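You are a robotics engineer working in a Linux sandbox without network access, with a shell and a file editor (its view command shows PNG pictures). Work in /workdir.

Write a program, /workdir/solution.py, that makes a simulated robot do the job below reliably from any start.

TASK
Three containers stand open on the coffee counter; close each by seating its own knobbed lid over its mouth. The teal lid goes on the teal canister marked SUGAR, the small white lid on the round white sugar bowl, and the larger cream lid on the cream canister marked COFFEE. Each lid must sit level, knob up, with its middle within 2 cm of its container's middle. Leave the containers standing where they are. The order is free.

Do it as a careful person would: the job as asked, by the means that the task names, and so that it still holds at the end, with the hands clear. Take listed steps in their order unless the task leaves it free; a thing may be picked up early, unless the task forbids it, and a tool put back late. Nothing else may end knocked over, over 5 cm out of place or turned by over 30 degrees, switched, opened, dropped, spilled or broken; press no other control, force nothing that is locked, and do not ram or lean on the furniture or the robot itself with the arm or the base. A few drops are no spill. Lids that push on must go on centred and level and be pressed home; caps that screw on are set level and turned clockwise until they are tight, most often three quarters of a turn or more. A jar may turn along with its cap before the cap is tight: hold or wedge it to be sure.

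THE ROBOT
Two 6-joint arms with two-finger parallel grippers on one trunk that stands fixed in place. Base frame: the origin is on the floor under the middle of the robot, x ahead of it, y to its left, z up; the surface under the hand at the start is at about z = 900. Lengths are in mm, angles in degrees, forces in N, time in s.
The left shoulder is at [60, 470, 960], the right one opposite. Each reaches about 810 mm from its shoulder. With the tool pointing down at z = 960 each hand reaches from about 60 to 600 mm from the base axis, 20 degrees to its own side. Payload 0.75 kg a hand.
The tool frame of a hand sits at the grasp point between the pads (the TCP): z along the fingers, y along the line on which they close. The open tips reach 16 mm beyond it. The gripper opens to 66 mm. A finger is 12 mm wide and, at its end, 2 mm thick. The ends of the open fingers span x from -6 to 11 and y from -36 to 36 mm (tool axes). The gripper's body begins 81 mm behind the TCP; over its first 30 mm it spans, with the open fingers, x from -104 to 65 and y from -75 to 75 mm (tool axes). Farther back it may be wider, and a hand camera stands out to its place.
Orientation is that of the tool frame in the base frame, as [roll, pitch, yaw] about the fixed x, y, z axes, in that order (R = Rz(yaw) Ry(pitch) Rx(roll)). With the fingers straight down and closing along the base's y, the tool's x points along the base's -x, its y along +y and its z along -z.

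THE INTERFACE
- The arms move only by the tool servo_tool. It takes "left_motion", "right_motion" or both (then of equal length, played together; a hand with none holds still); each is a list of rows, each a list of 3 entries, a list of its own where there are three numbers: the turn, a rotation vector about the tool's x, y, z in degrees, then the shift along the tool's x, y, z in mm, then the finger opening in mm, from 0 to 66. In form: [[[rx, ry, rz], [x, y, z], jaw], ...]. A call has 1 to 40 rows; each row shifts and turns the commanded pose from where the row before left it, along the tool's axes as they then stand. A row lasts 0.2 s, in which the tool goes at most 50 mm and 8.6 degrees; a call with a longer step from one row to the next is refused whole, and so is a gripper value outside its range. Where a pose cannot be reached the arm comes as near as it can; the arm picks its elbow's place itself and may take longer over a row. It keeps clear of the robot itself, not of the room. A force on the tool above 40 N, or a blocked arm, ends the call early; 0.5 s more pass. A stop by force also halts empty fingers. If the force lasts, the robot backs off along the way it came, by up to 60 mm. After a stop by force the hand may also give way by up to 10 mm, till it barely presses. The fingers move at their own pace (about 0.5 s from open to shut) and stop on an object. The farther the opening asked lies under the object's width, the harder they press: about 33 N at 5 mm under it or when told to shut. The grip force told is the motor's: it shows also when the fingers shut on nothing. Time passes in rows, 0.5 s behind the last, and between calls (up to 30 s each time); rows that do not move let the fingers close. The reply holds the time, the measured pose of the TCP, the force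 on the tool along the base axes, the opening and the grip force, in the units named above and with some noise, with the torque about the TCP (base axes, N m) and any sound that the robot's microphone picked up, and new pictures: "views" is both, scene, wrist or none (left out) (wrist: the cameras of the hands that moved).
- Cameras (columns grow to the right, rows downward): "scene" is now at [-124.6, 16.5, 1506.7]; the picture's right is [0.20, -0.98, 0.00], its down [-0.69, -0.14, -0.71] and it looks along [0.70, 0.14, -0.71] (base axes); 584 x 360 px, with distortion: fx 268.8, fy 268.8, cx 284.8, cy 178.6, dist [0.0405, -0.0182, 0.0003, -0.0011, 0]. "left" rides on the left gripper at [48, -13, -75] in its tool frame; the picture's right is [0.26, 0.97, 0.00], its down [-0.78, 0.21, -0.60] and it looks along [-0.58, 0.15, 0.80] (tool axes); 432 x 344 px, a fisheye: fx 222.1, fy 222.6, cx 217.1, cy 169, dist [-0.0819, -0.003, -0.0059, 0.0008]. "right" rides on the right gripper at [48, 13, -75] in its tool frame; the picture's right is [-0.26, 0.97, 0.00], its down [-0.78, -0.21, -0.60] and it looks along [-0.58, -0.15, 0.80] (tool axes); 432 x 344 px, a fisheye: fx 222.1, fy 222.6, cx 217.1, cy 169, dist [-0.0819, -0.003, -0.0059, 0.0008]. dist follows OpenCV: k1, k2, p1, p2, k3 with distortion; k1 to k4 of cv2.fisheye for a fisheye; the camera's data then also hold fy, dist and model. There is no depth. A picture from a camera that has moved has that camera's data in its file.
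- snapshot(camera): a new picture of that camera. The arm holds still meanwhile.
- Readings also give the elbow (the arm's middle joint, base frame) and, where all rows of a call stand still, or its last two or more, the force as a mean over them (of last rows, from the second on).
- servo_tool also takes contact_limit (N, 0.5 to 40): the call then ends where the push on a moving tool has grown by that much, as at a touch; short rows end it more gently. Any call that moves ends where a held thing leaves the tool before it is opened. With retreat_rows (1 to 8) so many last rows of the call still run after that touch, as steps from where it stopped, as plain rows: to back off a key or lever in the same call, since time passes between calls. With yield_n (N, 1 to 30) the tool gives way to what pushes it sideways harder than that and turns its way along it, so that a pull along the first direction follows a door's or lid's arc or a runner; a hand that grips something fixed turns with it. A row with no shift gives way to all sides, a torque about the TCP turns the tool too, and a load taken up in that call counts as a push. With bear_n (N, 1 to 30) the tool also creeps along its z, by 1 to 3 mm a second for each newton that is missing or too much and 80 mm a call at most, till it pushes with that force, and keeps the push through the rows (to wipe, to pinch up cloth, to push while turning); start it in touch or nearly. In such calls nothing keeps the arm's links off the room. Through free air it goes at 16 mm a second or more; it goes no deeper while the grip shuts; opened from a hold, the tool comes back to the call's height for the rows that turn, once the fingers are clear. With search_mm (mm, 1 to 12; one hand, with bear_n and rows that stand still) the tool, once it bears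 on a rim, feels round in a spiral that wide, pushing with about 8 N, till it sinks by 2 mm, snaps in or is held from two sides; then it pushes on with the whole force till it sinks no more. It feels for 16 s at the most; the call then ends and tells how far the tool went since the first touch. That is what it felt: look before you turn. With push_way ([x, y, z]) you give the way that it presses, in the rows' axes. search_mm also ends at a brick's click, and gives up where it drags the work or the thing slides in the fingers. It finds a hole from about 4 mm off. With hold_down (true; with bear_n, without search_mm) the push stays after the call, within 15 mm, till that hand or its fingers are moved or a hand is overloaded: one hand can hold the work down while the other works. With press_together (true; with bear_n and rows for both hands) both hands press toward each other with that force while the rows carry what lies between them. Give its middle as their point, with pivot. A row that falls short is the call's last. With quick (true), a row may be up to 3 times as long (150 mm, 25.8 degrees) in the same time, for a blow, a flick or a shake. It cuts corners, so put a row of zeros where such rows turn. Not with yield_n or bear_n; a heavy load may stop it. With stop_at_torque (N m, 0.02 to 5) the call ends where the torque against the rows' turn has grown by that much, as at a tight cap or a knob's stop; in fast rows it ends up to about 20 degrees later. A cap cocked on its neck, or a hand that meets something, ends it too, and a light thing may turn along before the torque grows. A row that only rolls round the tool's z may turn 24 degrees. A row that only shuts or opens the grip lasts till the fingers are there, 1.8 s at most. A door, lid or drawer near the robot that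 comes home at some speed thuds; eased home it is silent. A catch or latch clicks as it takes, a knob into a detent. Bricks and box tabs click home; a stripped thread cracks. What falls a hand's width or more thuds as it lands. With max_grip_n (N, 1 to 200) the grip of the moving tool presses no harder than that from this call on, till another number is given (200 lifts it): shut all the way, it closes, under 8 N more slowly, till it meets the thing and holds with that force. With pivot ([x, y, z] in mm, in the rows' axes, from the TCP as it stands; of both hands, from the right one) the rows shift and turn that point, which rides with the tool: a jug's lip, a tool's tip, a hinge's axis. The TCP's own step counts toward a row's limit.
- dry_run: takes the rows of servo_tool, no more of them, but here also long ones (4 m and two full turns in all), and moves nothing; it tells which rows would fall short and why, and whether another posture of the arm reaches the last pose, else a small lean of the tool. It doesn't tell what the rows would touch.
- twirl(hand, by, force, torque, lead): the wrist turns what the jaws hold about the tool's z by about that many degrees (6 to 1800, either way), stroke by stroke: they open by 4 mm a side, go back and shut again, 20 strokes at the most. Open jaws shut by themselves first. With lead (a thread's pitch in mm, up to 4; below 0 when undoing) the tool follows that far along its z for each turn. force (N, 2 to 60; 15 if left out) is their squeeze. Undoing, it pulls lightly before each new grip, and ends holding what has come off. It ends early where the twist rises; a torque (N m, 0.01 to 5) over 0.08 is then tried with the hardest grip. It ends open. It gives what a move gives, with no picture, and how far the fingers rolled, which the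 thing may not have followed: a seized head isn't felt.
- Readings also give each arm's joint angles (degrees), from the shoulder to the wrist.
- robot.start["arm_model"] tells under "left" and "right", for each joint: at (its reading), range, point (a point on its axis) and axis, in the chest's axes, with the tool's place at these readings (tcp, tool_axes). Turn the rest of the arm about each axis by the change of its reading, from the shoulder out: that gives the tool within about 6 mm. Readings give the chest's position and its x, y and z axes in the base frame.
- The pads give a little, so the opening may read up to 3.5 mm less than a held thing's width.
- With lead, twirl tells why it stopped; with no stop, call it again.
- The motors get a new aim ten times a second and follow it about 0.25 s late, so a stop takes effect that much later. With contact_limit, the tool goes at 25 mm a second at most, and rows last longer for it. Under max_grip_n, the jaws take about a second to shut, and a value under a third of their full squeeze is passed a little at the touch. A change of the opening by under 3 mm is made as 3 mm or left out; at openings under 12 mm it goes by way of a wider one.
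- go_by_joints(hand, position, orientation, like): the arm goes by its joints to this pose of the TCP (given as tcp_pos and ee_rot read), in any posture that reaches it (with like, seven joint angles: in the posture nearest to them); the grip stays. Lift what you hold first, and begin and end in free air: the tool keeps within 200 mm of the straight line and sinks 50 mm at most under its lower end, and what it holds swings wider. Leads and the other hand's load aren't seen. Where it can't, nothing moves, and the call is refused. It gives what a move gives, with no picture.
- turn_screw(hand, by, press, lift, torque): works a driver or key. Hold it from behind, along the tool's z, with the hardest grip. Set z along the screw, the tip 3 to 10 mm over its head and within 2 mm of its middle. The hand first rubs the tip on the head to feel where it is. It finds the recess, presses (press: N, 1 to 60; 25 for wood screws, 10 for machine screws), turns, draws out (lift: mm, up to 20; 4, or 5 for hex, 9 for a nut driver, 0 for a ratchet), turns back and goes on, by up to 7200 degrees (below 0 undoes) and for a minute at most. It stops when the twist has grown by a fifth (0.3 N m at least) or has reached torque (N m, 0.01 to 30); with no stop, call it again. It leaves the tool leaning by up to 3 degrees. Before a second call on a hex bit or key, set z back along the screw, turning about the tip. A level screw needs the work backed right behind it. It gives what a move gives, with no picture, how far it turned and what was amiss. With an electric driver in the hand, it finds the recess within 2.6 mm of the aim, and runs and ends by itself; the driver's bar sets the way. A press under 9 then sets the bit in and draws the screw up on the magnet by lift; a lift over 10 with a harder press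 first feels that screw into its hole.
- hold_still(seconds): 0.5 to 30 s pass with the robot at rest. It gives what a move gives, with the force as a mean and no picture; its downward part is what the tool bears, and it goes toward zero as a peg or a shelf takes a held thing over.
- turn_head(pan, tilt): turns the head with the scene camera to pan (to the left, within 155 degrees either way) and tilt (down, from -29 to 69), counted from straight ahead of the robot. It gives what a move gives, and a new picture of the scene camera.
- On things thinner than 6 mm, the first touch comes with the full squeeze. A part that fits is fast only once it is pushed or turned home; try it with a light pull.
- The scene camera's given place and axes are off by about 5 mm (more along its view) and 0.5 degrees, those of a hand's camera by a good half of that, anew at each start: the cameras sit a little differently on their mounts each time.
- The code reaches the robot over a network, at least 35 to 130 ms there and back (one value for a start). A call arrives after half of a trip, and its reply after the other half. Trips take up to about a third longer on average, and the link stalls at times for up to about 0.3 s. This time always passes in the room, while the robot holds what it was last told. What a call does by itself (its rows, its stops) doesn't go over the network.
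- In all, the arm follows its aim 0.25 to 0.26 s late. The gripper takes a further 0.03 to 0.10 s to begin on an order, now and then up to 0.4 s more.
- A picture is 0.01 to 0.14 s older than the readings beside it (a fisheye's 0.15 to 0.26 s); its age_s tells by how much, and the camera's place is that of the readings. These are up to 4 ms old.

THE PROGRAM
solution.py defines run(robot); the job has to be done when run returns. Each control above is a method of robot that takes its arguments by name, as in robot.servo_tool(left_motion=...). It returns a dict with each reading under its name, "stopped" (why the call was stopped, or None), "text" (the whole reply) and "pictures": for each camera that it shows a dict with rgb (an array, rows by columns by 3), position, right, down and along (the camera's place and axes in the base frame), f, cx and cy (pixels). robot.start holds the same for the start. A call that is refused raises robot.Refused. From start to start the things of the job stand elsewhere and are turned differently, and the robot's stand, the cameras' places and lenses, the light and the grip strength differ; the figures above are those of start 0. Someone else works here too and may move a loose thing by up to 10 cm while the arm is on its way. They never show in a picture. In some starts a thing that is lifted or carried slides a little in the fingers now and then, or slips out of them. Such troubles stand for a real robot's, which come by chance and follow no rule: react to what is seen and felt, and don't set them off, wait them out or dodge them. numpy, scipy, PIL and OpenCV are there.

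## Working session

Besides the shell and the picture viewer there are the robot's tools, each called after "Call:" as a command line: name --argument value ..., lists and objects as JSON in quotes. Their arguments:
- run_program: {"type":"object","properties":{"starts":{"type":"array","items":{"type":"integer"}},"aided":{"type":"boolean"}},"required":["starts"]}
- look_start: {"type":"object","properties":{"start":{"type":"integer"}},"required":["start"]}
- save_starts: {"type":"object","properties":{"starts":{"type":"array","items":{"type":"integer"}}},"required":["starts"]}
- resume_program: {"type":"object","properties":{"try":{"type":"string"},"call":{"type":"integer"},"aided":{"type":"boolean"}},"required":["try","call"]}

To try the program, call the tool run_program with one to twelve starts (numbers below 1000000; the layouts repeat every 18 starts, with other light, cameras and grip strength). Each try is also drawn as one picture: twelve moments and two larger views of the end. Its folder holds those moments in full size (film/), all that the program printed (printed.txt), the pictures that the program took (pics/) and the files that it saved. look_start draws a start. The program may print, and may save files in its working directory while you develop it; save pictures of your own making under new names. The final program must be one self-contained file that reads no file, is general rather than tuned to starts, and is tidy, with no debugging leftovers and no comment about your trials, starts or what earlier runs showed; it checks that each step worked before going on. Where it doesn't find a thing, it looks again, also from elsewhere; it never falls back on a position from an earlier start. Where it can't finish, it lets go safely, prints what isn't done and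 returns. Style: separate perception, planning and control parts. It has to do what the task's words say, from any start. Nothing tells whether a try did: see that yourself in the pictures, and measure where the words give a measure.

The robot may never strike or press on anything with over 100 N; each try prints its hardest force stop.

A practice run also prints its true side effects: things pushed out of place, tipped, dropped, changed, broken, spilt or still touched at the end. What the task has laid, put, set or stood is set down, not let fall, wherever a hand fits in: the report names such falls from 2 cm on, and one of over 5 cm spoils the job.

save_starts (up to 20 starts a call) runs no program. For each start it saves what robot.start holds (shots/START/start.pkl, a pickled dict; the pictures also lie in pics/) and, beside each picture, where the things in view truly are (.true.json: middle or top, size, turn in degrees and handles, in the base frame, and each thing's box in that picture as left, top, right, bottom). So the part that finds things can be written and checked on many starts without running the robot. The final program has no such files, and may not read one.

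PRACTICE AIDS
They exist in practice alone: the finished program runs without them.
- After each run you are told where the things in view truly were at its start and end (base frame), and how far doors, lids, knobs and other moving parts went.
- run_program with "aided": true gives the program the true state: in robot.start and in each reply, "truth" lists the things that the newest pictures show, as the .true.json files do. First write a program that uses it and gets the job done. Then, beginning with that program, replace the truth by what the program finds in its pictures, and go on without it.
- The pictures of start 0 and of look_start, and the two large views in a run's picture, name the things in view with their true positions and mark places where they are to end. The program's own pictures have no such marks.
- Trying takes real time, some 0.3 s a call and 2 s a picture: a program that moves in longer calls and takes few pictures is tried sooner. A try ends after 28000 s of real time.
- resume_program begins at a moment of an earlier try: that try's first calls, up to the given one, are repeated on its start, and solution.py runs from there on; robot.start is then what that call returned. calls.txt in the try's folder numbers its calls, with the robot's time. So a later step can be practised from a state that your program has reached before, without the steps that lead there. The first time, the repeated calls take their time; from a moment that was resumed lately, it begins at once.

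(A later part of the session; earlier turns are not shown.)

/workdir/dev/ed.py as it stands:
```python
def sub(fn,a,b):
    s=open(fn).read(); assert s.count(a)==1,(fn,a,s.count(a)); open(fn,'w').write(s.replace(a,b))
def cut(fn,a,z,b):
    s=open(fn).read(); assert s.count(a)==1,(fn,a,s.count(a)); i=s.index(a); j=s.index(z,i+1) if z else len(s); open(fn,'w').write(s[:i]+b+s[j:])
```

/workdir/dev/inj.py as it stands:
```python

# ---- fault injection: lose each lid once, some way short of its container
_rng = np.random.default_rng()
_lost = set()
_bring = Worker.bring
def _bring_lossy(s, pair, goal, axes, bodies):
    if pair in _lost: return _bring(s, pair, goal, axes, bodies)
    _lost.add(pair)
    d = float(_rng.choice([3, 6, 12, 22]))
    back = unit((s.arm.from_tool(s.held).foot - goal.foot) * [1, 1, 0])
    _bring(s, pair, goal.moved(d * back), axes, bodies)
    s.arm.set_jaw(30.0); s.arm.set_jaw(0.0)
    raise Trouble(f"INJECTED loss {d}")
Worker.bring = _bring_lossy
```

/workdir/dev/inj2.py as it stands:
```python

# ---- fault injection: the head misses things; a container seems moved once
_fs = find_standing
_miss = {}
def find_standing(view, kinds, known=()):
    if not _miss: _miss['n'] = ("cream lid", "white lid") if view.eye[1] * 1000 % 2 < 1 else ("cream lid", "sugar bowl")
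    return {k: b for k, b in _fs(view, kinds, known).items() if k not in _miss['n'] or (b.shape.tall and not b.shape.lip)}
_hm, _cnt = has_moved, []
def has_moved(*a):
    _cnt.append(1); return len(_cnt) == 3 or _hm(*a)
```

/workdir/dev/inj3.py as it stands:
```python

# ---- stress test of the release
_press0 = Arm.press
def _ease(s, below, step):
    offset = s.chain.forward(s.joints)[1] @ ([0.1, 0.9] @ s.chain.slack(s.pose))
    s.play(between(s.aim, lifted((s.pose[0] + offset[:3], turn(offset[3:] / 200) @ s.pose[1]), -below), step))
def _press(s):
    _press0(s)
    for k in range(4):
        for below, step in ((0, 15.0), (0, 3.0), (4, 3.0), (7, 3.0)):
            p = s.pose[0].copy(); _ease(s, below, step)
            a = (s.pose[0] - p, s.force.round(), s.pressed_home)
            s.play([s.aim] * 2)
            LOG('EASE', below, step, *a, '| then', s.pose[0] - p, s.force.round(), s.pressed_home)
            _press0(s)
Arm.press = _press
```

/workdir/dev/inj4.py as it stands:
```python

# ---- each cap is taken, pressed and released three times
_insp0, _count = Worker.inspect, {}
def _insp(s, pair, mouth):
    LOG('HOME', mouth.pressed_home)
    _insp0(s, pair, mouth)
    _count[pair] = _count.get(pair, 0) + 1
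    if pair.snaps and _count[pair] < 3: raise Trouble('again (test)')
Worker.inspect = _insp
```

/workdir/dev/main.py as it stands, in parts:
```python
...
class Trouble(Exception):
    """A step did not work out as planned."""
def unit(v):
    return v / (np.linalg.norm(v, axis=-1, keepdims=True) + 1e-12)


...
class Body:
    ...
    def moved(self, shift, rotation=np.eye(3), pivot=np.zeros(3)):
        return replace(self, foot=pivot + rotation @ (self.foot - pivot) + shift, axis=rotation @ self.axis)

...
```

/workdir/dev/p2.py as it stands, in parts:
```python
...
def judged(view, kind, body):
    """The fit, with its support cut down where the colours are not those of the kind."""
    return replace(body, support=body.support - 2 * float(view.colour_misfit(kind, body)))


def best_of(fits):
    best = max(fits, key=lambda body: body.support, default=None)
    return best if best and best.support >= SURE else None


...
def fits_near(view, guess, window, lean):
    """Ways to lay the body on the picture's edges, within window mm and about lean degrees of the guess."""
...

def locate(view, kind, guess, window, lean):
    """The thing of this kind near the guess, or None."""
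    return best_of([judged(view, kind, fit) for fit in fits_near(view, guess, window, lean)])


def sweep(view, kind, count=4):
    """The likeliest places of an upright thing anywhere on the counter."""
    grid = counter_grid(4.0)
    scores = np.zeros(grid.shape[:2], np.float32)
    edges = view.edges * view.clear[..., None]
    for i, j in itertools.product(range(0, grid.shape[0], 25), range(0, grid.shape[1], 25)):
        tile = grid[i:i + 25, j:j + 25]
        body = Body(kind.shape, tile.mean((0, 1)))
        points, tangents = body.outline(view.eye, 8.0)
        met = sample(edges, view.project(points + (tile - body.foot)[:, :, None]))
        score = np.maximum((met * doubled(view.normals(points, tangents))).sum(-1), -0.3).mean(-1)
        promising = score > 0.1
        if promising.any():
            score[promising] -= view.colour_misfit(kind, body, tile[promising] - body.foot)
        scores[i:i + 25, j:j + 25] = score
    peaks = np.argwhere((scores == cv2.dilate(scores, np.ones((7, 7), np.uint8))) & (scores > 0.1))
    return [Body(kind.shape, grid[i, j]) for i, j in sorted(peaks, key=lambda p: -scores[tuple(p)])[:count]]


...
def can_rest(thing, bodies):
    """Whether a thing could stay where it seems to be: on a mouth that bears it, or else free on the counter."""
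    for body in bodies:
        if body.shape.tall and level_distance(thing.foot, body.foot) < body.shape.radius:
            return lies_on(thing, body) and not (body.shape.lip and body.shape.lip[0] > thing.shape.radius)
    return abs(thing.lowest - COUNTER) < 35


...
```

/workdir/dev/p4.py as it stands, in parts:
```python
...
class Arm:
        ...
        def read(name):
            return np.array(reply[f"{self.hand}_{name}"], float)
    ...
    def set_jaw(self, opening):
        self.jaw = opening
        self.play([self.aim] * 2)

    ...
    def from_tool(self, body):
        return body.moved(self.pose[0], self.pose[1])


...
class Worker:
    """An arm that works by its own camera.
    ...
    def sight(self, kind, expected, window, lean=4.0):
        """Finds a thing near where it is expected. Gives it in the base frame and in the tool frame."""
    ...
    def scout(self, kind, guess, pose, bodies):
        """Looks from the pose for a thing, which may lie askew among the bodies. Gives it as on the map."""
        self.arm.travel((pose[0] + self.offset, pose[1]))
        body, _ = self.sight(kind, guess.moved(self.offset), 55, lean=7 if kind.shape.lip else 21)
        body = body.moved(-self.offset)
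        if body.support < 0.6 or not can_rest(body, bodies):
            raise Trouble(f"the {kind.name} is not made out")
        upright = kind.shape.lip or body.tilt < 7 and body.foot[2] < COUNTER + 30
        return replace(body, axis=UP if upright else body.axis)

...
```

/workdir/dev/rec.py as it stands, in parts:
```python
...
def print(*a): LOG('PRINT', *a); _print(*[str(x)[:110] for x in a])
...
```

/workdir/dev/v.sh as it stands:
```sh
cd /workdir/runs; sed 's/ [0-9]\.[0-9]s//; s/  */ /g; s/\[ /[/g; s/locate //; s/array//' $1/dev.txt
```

```bash
cd /workdir/dev; cat > e_v3d.py <<'EOF'
from ed import *
cut('p2.py','def locate(','def sweep','''def locate(view, kind, guess, window, lean):
    """The thing of this kind near the guess, or None. A wide search may meet other things, so it asks for more."""
    fits = fits_near(view, guess, window, lean)
    if window > 20:
        fits = [judged(view, kind, fit) for fit in fits if fit.support > 0.62]
    return best_of(fits)


''')
sub('p4.py','''        body, _ = self.sight(kind, guess.moved(self.offset), 55, lean=7 if kind.shape.lip else 21)
        body = body.moved(-self.offset)
        if body.support < 0.6 or not can_rest(body, bodies):''','''        body = guess.moved(self.offset)
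        for window in (55, 25):
            body, _ = self.sight(kind, body, window, lean=7 if kind.shape.lip else 21)
        body = body.moved(-self.offset)
        if body.support < 0.6 or not can_rest(body, bodies):''')
sub('inj.py','def _bring_lossy(s, pair, goal, axes, bodies):\n    if pair in _lost: return _bring(s, pair, goal, axes, bodies)','def _bring_lossy(s, pair, goal, axes, bodies, *a):\n    if pair in _lost: return _bring(s, pair, goal, axes, bodies, *a)')
EOF
python3 e_v3d.py; head -2 inj2.py inj3.py inj4.py | grep '#'; cat > inj6.py <<'EOF'

# ---- fault injection: lose each lid once, somewhere on the way to its container
_rng = np.random.default_rng()
_lost = set()
_bring = Worker.bring
def _bring_lossy(s, pair, goal, axes, bodies, *a):
    if pair in _lost: return _bring(s, pair, goal, axes, bodies, *a)
    _lost.add(pair)
    d = float(_rng.uniform(25, 60 if pair.snaps else 80))
    back = unit((s.arm.from_tool(s.held).foot - goal.foot) * [1, 1, 0])
    _bring(s, pair, goal.moved(d * back), axes, bodies)
    s.arm.set_jaw(24.0); s.arm.set_jaw(0.0)
    raise Trouble(f"INJECTED loss {d:.0f}")
Worker.bring = _bring_lossy
EOF
sh build.sh inj6.py
```

```text
# ---- fault injection: the head misses things; a container seems moved once
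# ---- stress test of the release
# ---- each cap is taken, pressed and released three times
```

Call:
run_program --starts '[32,35,21,24]' --aided true

```text
start 32: the program ran to its end; ended at 2022 s after 857 calls; force stops 0; side effects: canister/cap was dropped, not set down; canister/cap was dropped, not set down; picture: runs/036_start32/film.png
truly, at the start (base frame, mm): lid middle [370.0, 200.0, 922.0], turned -90.0 degrees; canister middle [401.0, 51.0, 945.0], turned -172.0 degrees; sugar bowl lid middle [327.0, -67.0, 918.0], turned -155.0 degrees; sugar bowl middle [555.0, -27.0, 932.0], turned -142.0 degrees; lid middle [370.0, -300.0, 922.0], turned -90.0 degrees; canister middle [509.0, -201.0, 945.0], turned -149.0 degrees; milk jug middle [565.0, 237.0, 955.0], turned -118.0 degrees; bar cloth middle [618.0, -353.0, 901.0], its own corners [[539.0, -268.0, 901.0], [534.0, -427.0, 901.0], [693.0, -434.0, 903.0], [698.0, -275.0, 901.0]], 100% lying open
truly, at the end (base frame, mm): lid middle [392.0, 250.0, 922.0], turned 112.0 degrees; canister middle [401.0, 51.0, 945.0], turned -172.0 degrees; sugar bowl lid middle [433.0, -49.0, 920.0], turned 107.0 degrees; sugar bowl middle [555.0, -27.0, 932.0], turned -142.0 degrees; lid middle [371.0, -336.0, 922.0], turned -16.0 degrees; canister middle [509.0, -201.0, 945.0], turned -149.0 degrees; blue latte cup middle [576.0, 384.0, 932.0], turned 110.0 degrees; milk jug middle [565.0, 237.0, 955.0], turned -118.0 degrees; grind button middle [696.0, 424.0, 1168.0], slid to -0.0 (shut 0.0, open 2.0); dose dial middle [693.0, 381.0, 1176.0], turned to 60.0 degrees (shut 0.0, open 60.0); bar cloth middle [618.0, -353.0, 901.0], its own corners [[539.0, -268.0, 901.0], [534.0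, -427.0, 901.0], [693.0, -434.0, 903.0], [698.0, -275.0, 901.0]], 100% lying open; power button middle [702.0, 424.0, 1192.0], slid to -0.0 (shut 0.0, open 2.0); program button middle [699.0, 336.0, 1180.0], slid to -0.0 (shut 0.0, open 2.0); one-cup button middle [699.0, 305.0, 1180.0], slid to -0.0 (shut 0.0, open 2.0)
truly, parts that move: grind button slides from 0 (shut) to 2 (open) mm: -0 at the start, -0 to -0 on the way, -0 at the end; dose dial turns from 0 (shut) to 60 (open) degrees: 60 at the start, 60 to 60 on the way, 60 at the end; power button slides from 0 (shut) to 2 (open) mm: -0 at the start, -0 to -0 on the way, -0 at the end; program button slides from 0 (shut) to 2 (open) mm: -0 at the start, -0 to -0 on the way, -0 at the end; one-cup button slides from 0 (shut) to 2 (open) mm: -0 at the start, -0 to -0 on the way, -0 at the end; steam wand turns from 0 (shut) to 45 (open) degrees: -0 at the start, -0 to -0 on the way, -0 at the end; two-cup button slides from 0 (shut) to 2 (open) mm: -0 at the start, -0 to -0 on the way, -0 at the end; steam dial turns from 0 (shut) to 60 (open) degrees: 0 at the start, 0 to 0 on the way, 0 at the end
sugar bowl: INJECTED loss 55
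sugar bowl: the white lid is not where it was
sugar bowl: the white lid is not where it was
sugar bowl: the white lid is not where it was
sugar bowl: the white lid is not where it was
COFFEE canister: INJECTED loss 36
COFFEE canister: the cream lid is not found
COFFEE canister: the cream lid is not found
COFFEE canister: the cream lid is not found
COFFEE canister: the cream lid is not found
SUGAR canister: INJECTED loss 27
SUGAR canister: the teal lid is not found
SUGAR canister: the teal lid is not found
SUGAR canister: the teal lid is not found
SUGAR canister: the teal lid is not found
sugar bowl: the white lid is not where it was
sugar bowl: the white lid is not where it was
sugar bowl: the white lid is not where it was
sugar bowl: the white lid is not where it was
sugar bowl: the white lid is not seen in the fingers
COFFEE canister: the cream lid is not found
COFFEE canister: the cream lid is not found
COFFEE canister: the cream lid is not found
COFFEE canister: the cream lid is not found
COFFEE canister: the cream lid is not found
SUGAR canister: the teal lid is not found
SUGAR canister: the teal lid is not found
SUGAR canister: the teal lid is not found
SUGAR canister: the teal lid is not found
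SUGAR canister: the teal lid is not found
Not done: the sugar bowl is not closed with the white lid.
Not done: the COFFEE canister is not closed with the cream lid.
Not done: the SUGAR canister is not closed with the teal lid.

start 35: the program ran to its end; ended at 1126 s after 491 calls; force stops 0; side effects: canister/cap was dropped, not set down; sugar bowl lid was dropped, not set down; picture: runs/036_start35/film.png
truly, at the start (base frame, mm): lid middle [320.0, 200.0, 922.0], turned -90.0 degrees; canister middle [440.0, 69.0, 945.0], turned 169.0 degrees; sugar bowl lid middle [259.0, -50.0, 918.0], turned 149.0 degrees; sugar bowl middle [558.0, -29.0, 932.0], turned 94.0 degrees; lid middle [320.0, -300.0, 922.0], turned -90.0 degrees; canister middle [407.0, -119.0, 945.0], turned 118.0 degrees; milk jug middle [515.0, 237.0, 955.0], turned -118.0 degrees; bar cloth middle [568.0, -353.0, 901.0], its own corners [[489.0, -268.0, 901.0], [484.0, -427.0, 901.0], [643.0, -434.0, 903.0], [648.0, -275.0, 901.0]], 100% lying open; steam wand middle [657.0, 254.0, 1097.0], turned to -0.0 degrees (shut 0.0, open 45.0); two-cup button middle [649.0, 274.0, 1180.0], slid to -0.0 (shut 0.0, open 2.0); blue latte cup middle [526.0, 384.0, 932.0], turned 110.0 degrees; one-cup button middle [649.0, 305.0, 1180.0], slid to -0.0 (shut 0.0, open 2.0)
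truly, at the end (base frame, mm): lid middle [441.0, 69.0, 998.0], turned -92.0 degrees; canister middle [441.0, 69.0, 945.0], turned 169.0 degrees; sugar bowl lid middle [462.0, -43.0, 918.0], turned 114.0 degrees; sugar bowl middle [559.0, -29.0, 932.0], turned 95.0 degrees; lid middle [351.0, -257.0, 922.0], turned 9.0 degrees; canister middle [407.0, -119.0, 945.0], turned 118.0 degrees; blue latte cup middle [526.0, 384.0, 932.0], turned 110.0 degrees; grind button middle [646.0, 424.0, 1168.0], slid to -0.0 (shut 0.0, open 2.0); dose dial middle [643.0, 381.0, 1176.0], turned to 60.0 degrees (shut 0.0, open 60.0); milk jug middle [515.0, 237.0, 955.0], turned -118.0 degrees; power button middle [652.0, 424.0, 1192.0], slid to -0.0 (shut 0.0, open 2.0); program button middle [649.0, 336.0, 1180.0], slid to -0.0 (shut 0.0, open 2.0); one-cup button middle [649.0, 305.0, 1180.0], slid to -0.0 (shut 0.0, open 2.0); portafilter middle [635.0, 336.0, 1104.0], turned -104.0 degrees; two-cup button middle [649.0, 274.0, 1180.0], slid to -0.0 (shut 0.0, open 2.0); drip tray middle [674.0, 381.0, 935.0], turned -90.0 degrees
truly, parts that move: steam wand turns from 0 (shut) to 45 (open) degrees: -0 at the start, -0 to -0 on the way, -0 at the end; two-cup button slides from 0 (shut) to 2 (open) mm: -0 at the start, -0 to -0 on the way, -0 at the end; one-cup button slides from 0 (shut) to 2 (open) mm: -0 at the start, -0 to -0 on the way, -0 at the end; grind button slides from 0 (shut) to 2 (open) mm: -0 at the start, -0 to -0 on the way, -0 at the end; dose dial turns from 0 (shut) to 60 (open) degrees: 60 at the start, 60 to 60 on the way, 60 at the end; power button slides from 0 (shut) to 2 (open) mm: -0 at the start, -0 to -0 on the way, -0 at the end; program button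 slides from 0 (shut) to 2 (open) mm: -0 at the start, -0 to -0 on the way, -0 at the end; steam dial turns from 0 (shut) to 60 (open) degrees: 0 at the start, 0 to 0 on the way, 0 at the end
sugar bowl: INJECTED loss 69
sugar bowl: no hand can take up the white lid
sugar bowl: no hand can take up the white lid
sugar bowl: no hand can take up the white lid
sugar bowl: no hand can take up the white lid
COFFEE canister: INJECTED loss 57
COFFEE canister: the cream lid is not found
COFFEE canister: the cream lid is not found
COFFEE canister: the cream lid is not found
COFFEE canister: the cream lid is not found
SUGAR canister: stopped in row 7 (left hand): the held thing left the tool; the commanded pose is now the meas
sugar bowl: no hand can take up the white lid
sugar bowl: no hand can take up the white lid
sugar bowl: no hand can take up the white lid
sugar bowl: no hand can take up the white lid
sugar bowl: no hand can take up the white lid
COFFEE canister: the cream lid is not found
COFFEE canister: the cream lid is not found
COFFEE canister: the cream lid is not found
COFFEE canister: the cream lid is not found
COFFEE canister: the cream lid is not found
the right hand does not get clear
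Not done: the sugar bowl is not closed with the white lid.
Not done: the COFFEE canister is not closed with the cream lid.

start 21: the program ran to its end; ended at 1799 s after 788 calls; force stops 3, the hardest at 41 N; side effects: canister/cap on the floor; canister/cap is still touched; canister/cap was dropped, not set down; sugar bowl lid was dropped, not set down; canister/cap was dropped, not set down; picture: runs/036_start21/film.png
truly, at the start (base frame, mm): lid middle [370.0, 150.0, 922.0], turned -90.0 degrees; canister middle [460.0, 60.0, 945.0], turned -90.0 degrees; sugar bowl lid middle [402.0, -195.0, 918.0], turned 80.0 degrees; sugar bowl middle [483.0, -63.0, 932.0], turned -105.0 degrees; lid middle [370.0, -350.0, 922.0], turned -90.0 degrees; canister middle [574.0, -254.0, 945.0], turned -103.0 degrees; bar cloth middle [618.0, -403.0, 901.0], its own corners [[539.0, -318.0, 901.0], [534.0, -477.0, 901.0], [693.0, -484.0, 903.0], [698.0, -325.0, 901.0]], 100% lying open; milk jug middle [565.0, 186.0, 955.0], turned -118.0 degrees; blue latte cup middle [576.0, 334.0, 932.0], turned 110.0 degrees; steam wand middle [707.0, 203.0, 1097.0], turned to -0.0 degrees (shut 0.0, open 45.0)
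truly, at the end (base frame, mm): canister middle [461.0, 59.0, 945.0], turned -90.0 degrees; sugar bowl lid middle [430.0, -187.0, 920.0], turned -150.0 degrees; sugar bowl middle [516.0, -81.0, 932.0], turned -101.0 degrees; lid middle [404.0, -341.0, 922.0], turned -57.0 degrees; canister middle [575.0, -254.0, 945.0], turned -103.0 degrees; blue latte cup middle [576.0, 334.0, 932.0], turned 110.0 degrees; bar cloth middle [618.0, -403.0, 901.0], its own corners [[539.0, -318.0, 901.0], [534.0, -477.0, 901.0], [693.0, -484.0, 903.0], [698.0, -325.0, 901.0]], 100% lying open; grind button middle [696.0, 374.0, 1168.0], slid to -0.0 (shut 0.0, open 2.0); power button middle [702.0, 374.0, 1192.0], slid to -0.0 (shut 0.0, open 2.0); dose dial middle [693.0, 331.0, 1176.0], turned to 60.0 degrees (shut 0.0, open 60.0); milk jug middle [565.0, 186.0, 955.0], turned -118.0 degrees
truly, parts that move: steam wand turns from 0 (shut) to 45 (open) degrees: -0 at the start, -0 to -0 on the way, -0 at the end; grind button slides from 0 (shut) to 2 (open) mm: -0 at the start, -0 to -0 on the way, -0 at the end; power button slides from 0 (shut) to 2 (open) mm: -0 at the start, -0 to -0 on the way, -0 at the end; dose dial turns from 0 (shut) to 60 (open) degrees: 60 at the start, 60 to 60 on the way, 60 at the end; two-cup button slides from 0 (shut) to 2 (open) mm: -0 at the start, -0 to -0 on the way, -0 at the end; steam dial turns from 0 (shut) to 60 (open) degrees: 0 at the start, 0 to 0 on the way, -0 at the end; top coffee cabinet drawer slides from 0 (shut) to 475 (open) mm: 0 at the start, 0 to 0 on the way, 0 at the end; one-cup button slides from 0 (shut) to 2 (open) mm: -0 at the start, -0 to -0 on the way, -0 at the end
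sugar bowl: INJECTED loss 42
sugar bowl: the fingers do not get round the knob
sugar bowl: the white lid is not where it was
sugar bowl: stopped in row 23 (left hand): the force on the tool passed its limit at 41 N (the readings are fr
sugar bowl: no hand can take up the white lid
COFFEE canister: INJECTED loss 55
COFFEE canister: the cream lid is not found
COFFEE canister: the cream lid is not found
COFFEE canister: the cream lid is not found
COFFEE canister: the cream lid is not found
SUGAR canister: INJECTED loss 52
SUGAR canister: the teal lid is not found
SUGAR canister: the teal lid is not found
SUGAR canister: the teal lid is not found
SUGAR canister: the teal lid is not found
sugar bowl: the way leads out of reach
sugar bowl: stopped in row 11 (left hand): the force on the tool passed its limit at 40 N (the readings are fr
sugar bowl: the way leads out of reach
sugar bowl: stopped in row 9 (left hand): the force on the tool passed its limit at 40 N (the readings are fro
sugar bowl: no hand can take up the white lid
COFFEE canister: the cream lid is not found
COFFEE canister: the cream lid is not found
COFFEE canister: the cream lid is not found
COFFEE canister: the cream lid is not found
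COFFEE canister: the cream lid is not found
SUGAR canister: the teal lid is not found
SUGAR canister: the teal lid is not found
SUGAR canister: the teal lid is not found
SUGAR canister: the teal lid is not found
SUGAR canister: the teal lid is not found
Not done: the sugar bowl is not closed with the white lid.
Not done: the COFFEE canister is not closed with the cream lid.
Not done: the SUGAR canister is not closed with the teal lid.

start 24: the program ran to its end; ended at 1432 s after 597 calls; force stops 0; side effects: canister/cap was dropped, not set down; canister/cap was dropped, not set down; picture: runs/036_start24/film.png
truly, at the start (base frame, mm): lid middle [320.0, 250.0, 922.0], turned -90.0 degrees; canister middle [484.0, 106.0, 945.0], turned -103.0 degrees; sugar bowl lid middle [275.0, -4.0, 918.0], turned 118.0 degrees; sugar bowl middle [422.0, -44.0, 932.0], turned 81.0 degrees; lid middle [320.0, -250.0, 922.0], turned -90.0 degrees; canister middle [410.0, -160.0, 945.0], turned -90.0 degrees; milk jug middle [515.0, 287.0, 955.0], turned -118.0 degrees; bar cloth middle [568.0, -303.0, 901.0], its own corners [[489.0, -218.0, 901.0], [484.0, -377.0, 901.0], [643.0, -384.0, 903.0], [648.0, -225.0, 901.0]], 100% lying open; steam wand middle [657.0, 304.0, 1097.0], turned to -0.0 degrees (shut 0.0, open 45.0); two-cup button middle [649.0, 324.0, 1180.0], slid to -0.0 (shut 0.0, open 2.0)
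truly, at the end (base frame, mm): lid middle [292.0, 239.0, 922.0], turned -156.0 degrees; canister middle [484.0, 106.0, 945.0], turned -103.0 degrees; sugar bowl lid middle [421.0, -44.0, 976.0], turned 109.0 degrees; sugar bowl middle [422.0, -43.0, 932.0], turned 81.0 degrees; lid middle [257.0, -318.0, 922.0], turned -3.0 degrees; canister middle [410.0, -160.0, 945.0], turned -90.0 degrees; blue latte cup middle [526.0, 434.0, 932.0], turned 110.0 degrees; milk jug middle [515.0, 287.0, 955.0], turned -118.0 degrees; grind button middle [646.0, 474.0, 1168.0], slid to -0.0 (shut 0.0, open 2.0); dose dial middle [643.0, 431.0, 1176.0], turned to 60.0 degrees (shut 0.0, open 60.0); power button middle [652.0, 474.0, 1192.0], slid to -0.0 (shut 0.0, open 2.0); program button middle [649.0, 386.0, 1180.0], slid to -0.0 (shut 0.0, open 2.0); one-cup button middle [649.0, 355.0, 1180.0], slid to -0.0 (shut 0.0, open 2.0); two-cup button middle [649.0, 324.0, 1180.0], slid to -0.0 (shut 0.0, open 2.0); portafilter middle [635.0, 386.0, 1104.0], turned -104.0 degrees; bar cloth middle [568.0, -303.0, 901.0], its own corners [[489.0, -218.0, 901.0], [484.0, -377.0, 901.0], [643.0, -384.0, 903.0], [648.0, -225.0, 901.0]], 100% lying open
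truly, parts that move: steam wand turns from 0 (shut) to 45 (open) degrees: -0 at the start, -0 to -0 on the way, -0 at the end; two-cup button slides from 0 (shut) to 2 (open) mm: -0 at the start, -0 to -0 on the way, -0 at the end; grind button slides from 0 (shut) to 2 (open) mm: -0 at the start, -0 to -0 on the way, -0 at the end; dose dial turns from 0 (shut) to 60 (open) degrees: 60 at the start, 60 to 60 on the way, 60 at the end; power button slides from 0 (shut) to 2 (open) mm: -0 at the start, -0 to -0 on the way, -0 at the end; program button slides from 0 (shut) to 2 (open) mm: -0 at the start, -0 to -0 on the way, -0 at the end; one-cup button slides from 0 (shut) to 2 (open) mm: -0 at the start, -0 to -0 on the way, -0 at the end; steam dial turns from 0 (shut) to 60 (open) degrees: 0 at the start, 0 to 0 on the way, 0 at the end
sugar bowl: INJECTED loss 29
sugar bowl: there is no free way to carry the lid
COFFEE canister: INJECTED loss 28
COFFEE canister: the cream lid is not found
COFFEE canister: the cream lid is not found
COFFEE canister: the cream lid is not found
COFFEE canister: the cream lid is not found
SUGAR canister: INJECTED loss 32
SUGAR canister: the teal lid is not found
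SUGAR canister: the teal lid is not found
SUGAR canister: the teal lid is not found
SUGAR canister: the teal lid is not found
COFFEE canister: the cream lid is not found
COFFEE canister: the cream lid is not found
COFFEE canister: the cream lid is not found
COFFEE canister: the cream lid is not found
COFFEE canister: the cream lid is not found
SUGAR canister: the teal lid is not found
SUGAR canister: the teal lid is not found
SUGAR canister: the teal lid is not found
SUGAR canister: the teal lid is not found
SUGAR canister: the teal lid is not found
Not done: the COFFEE canister is not closed with the cream lid.
Not done: the SUGAR canister is not closed with the teal lid.
```

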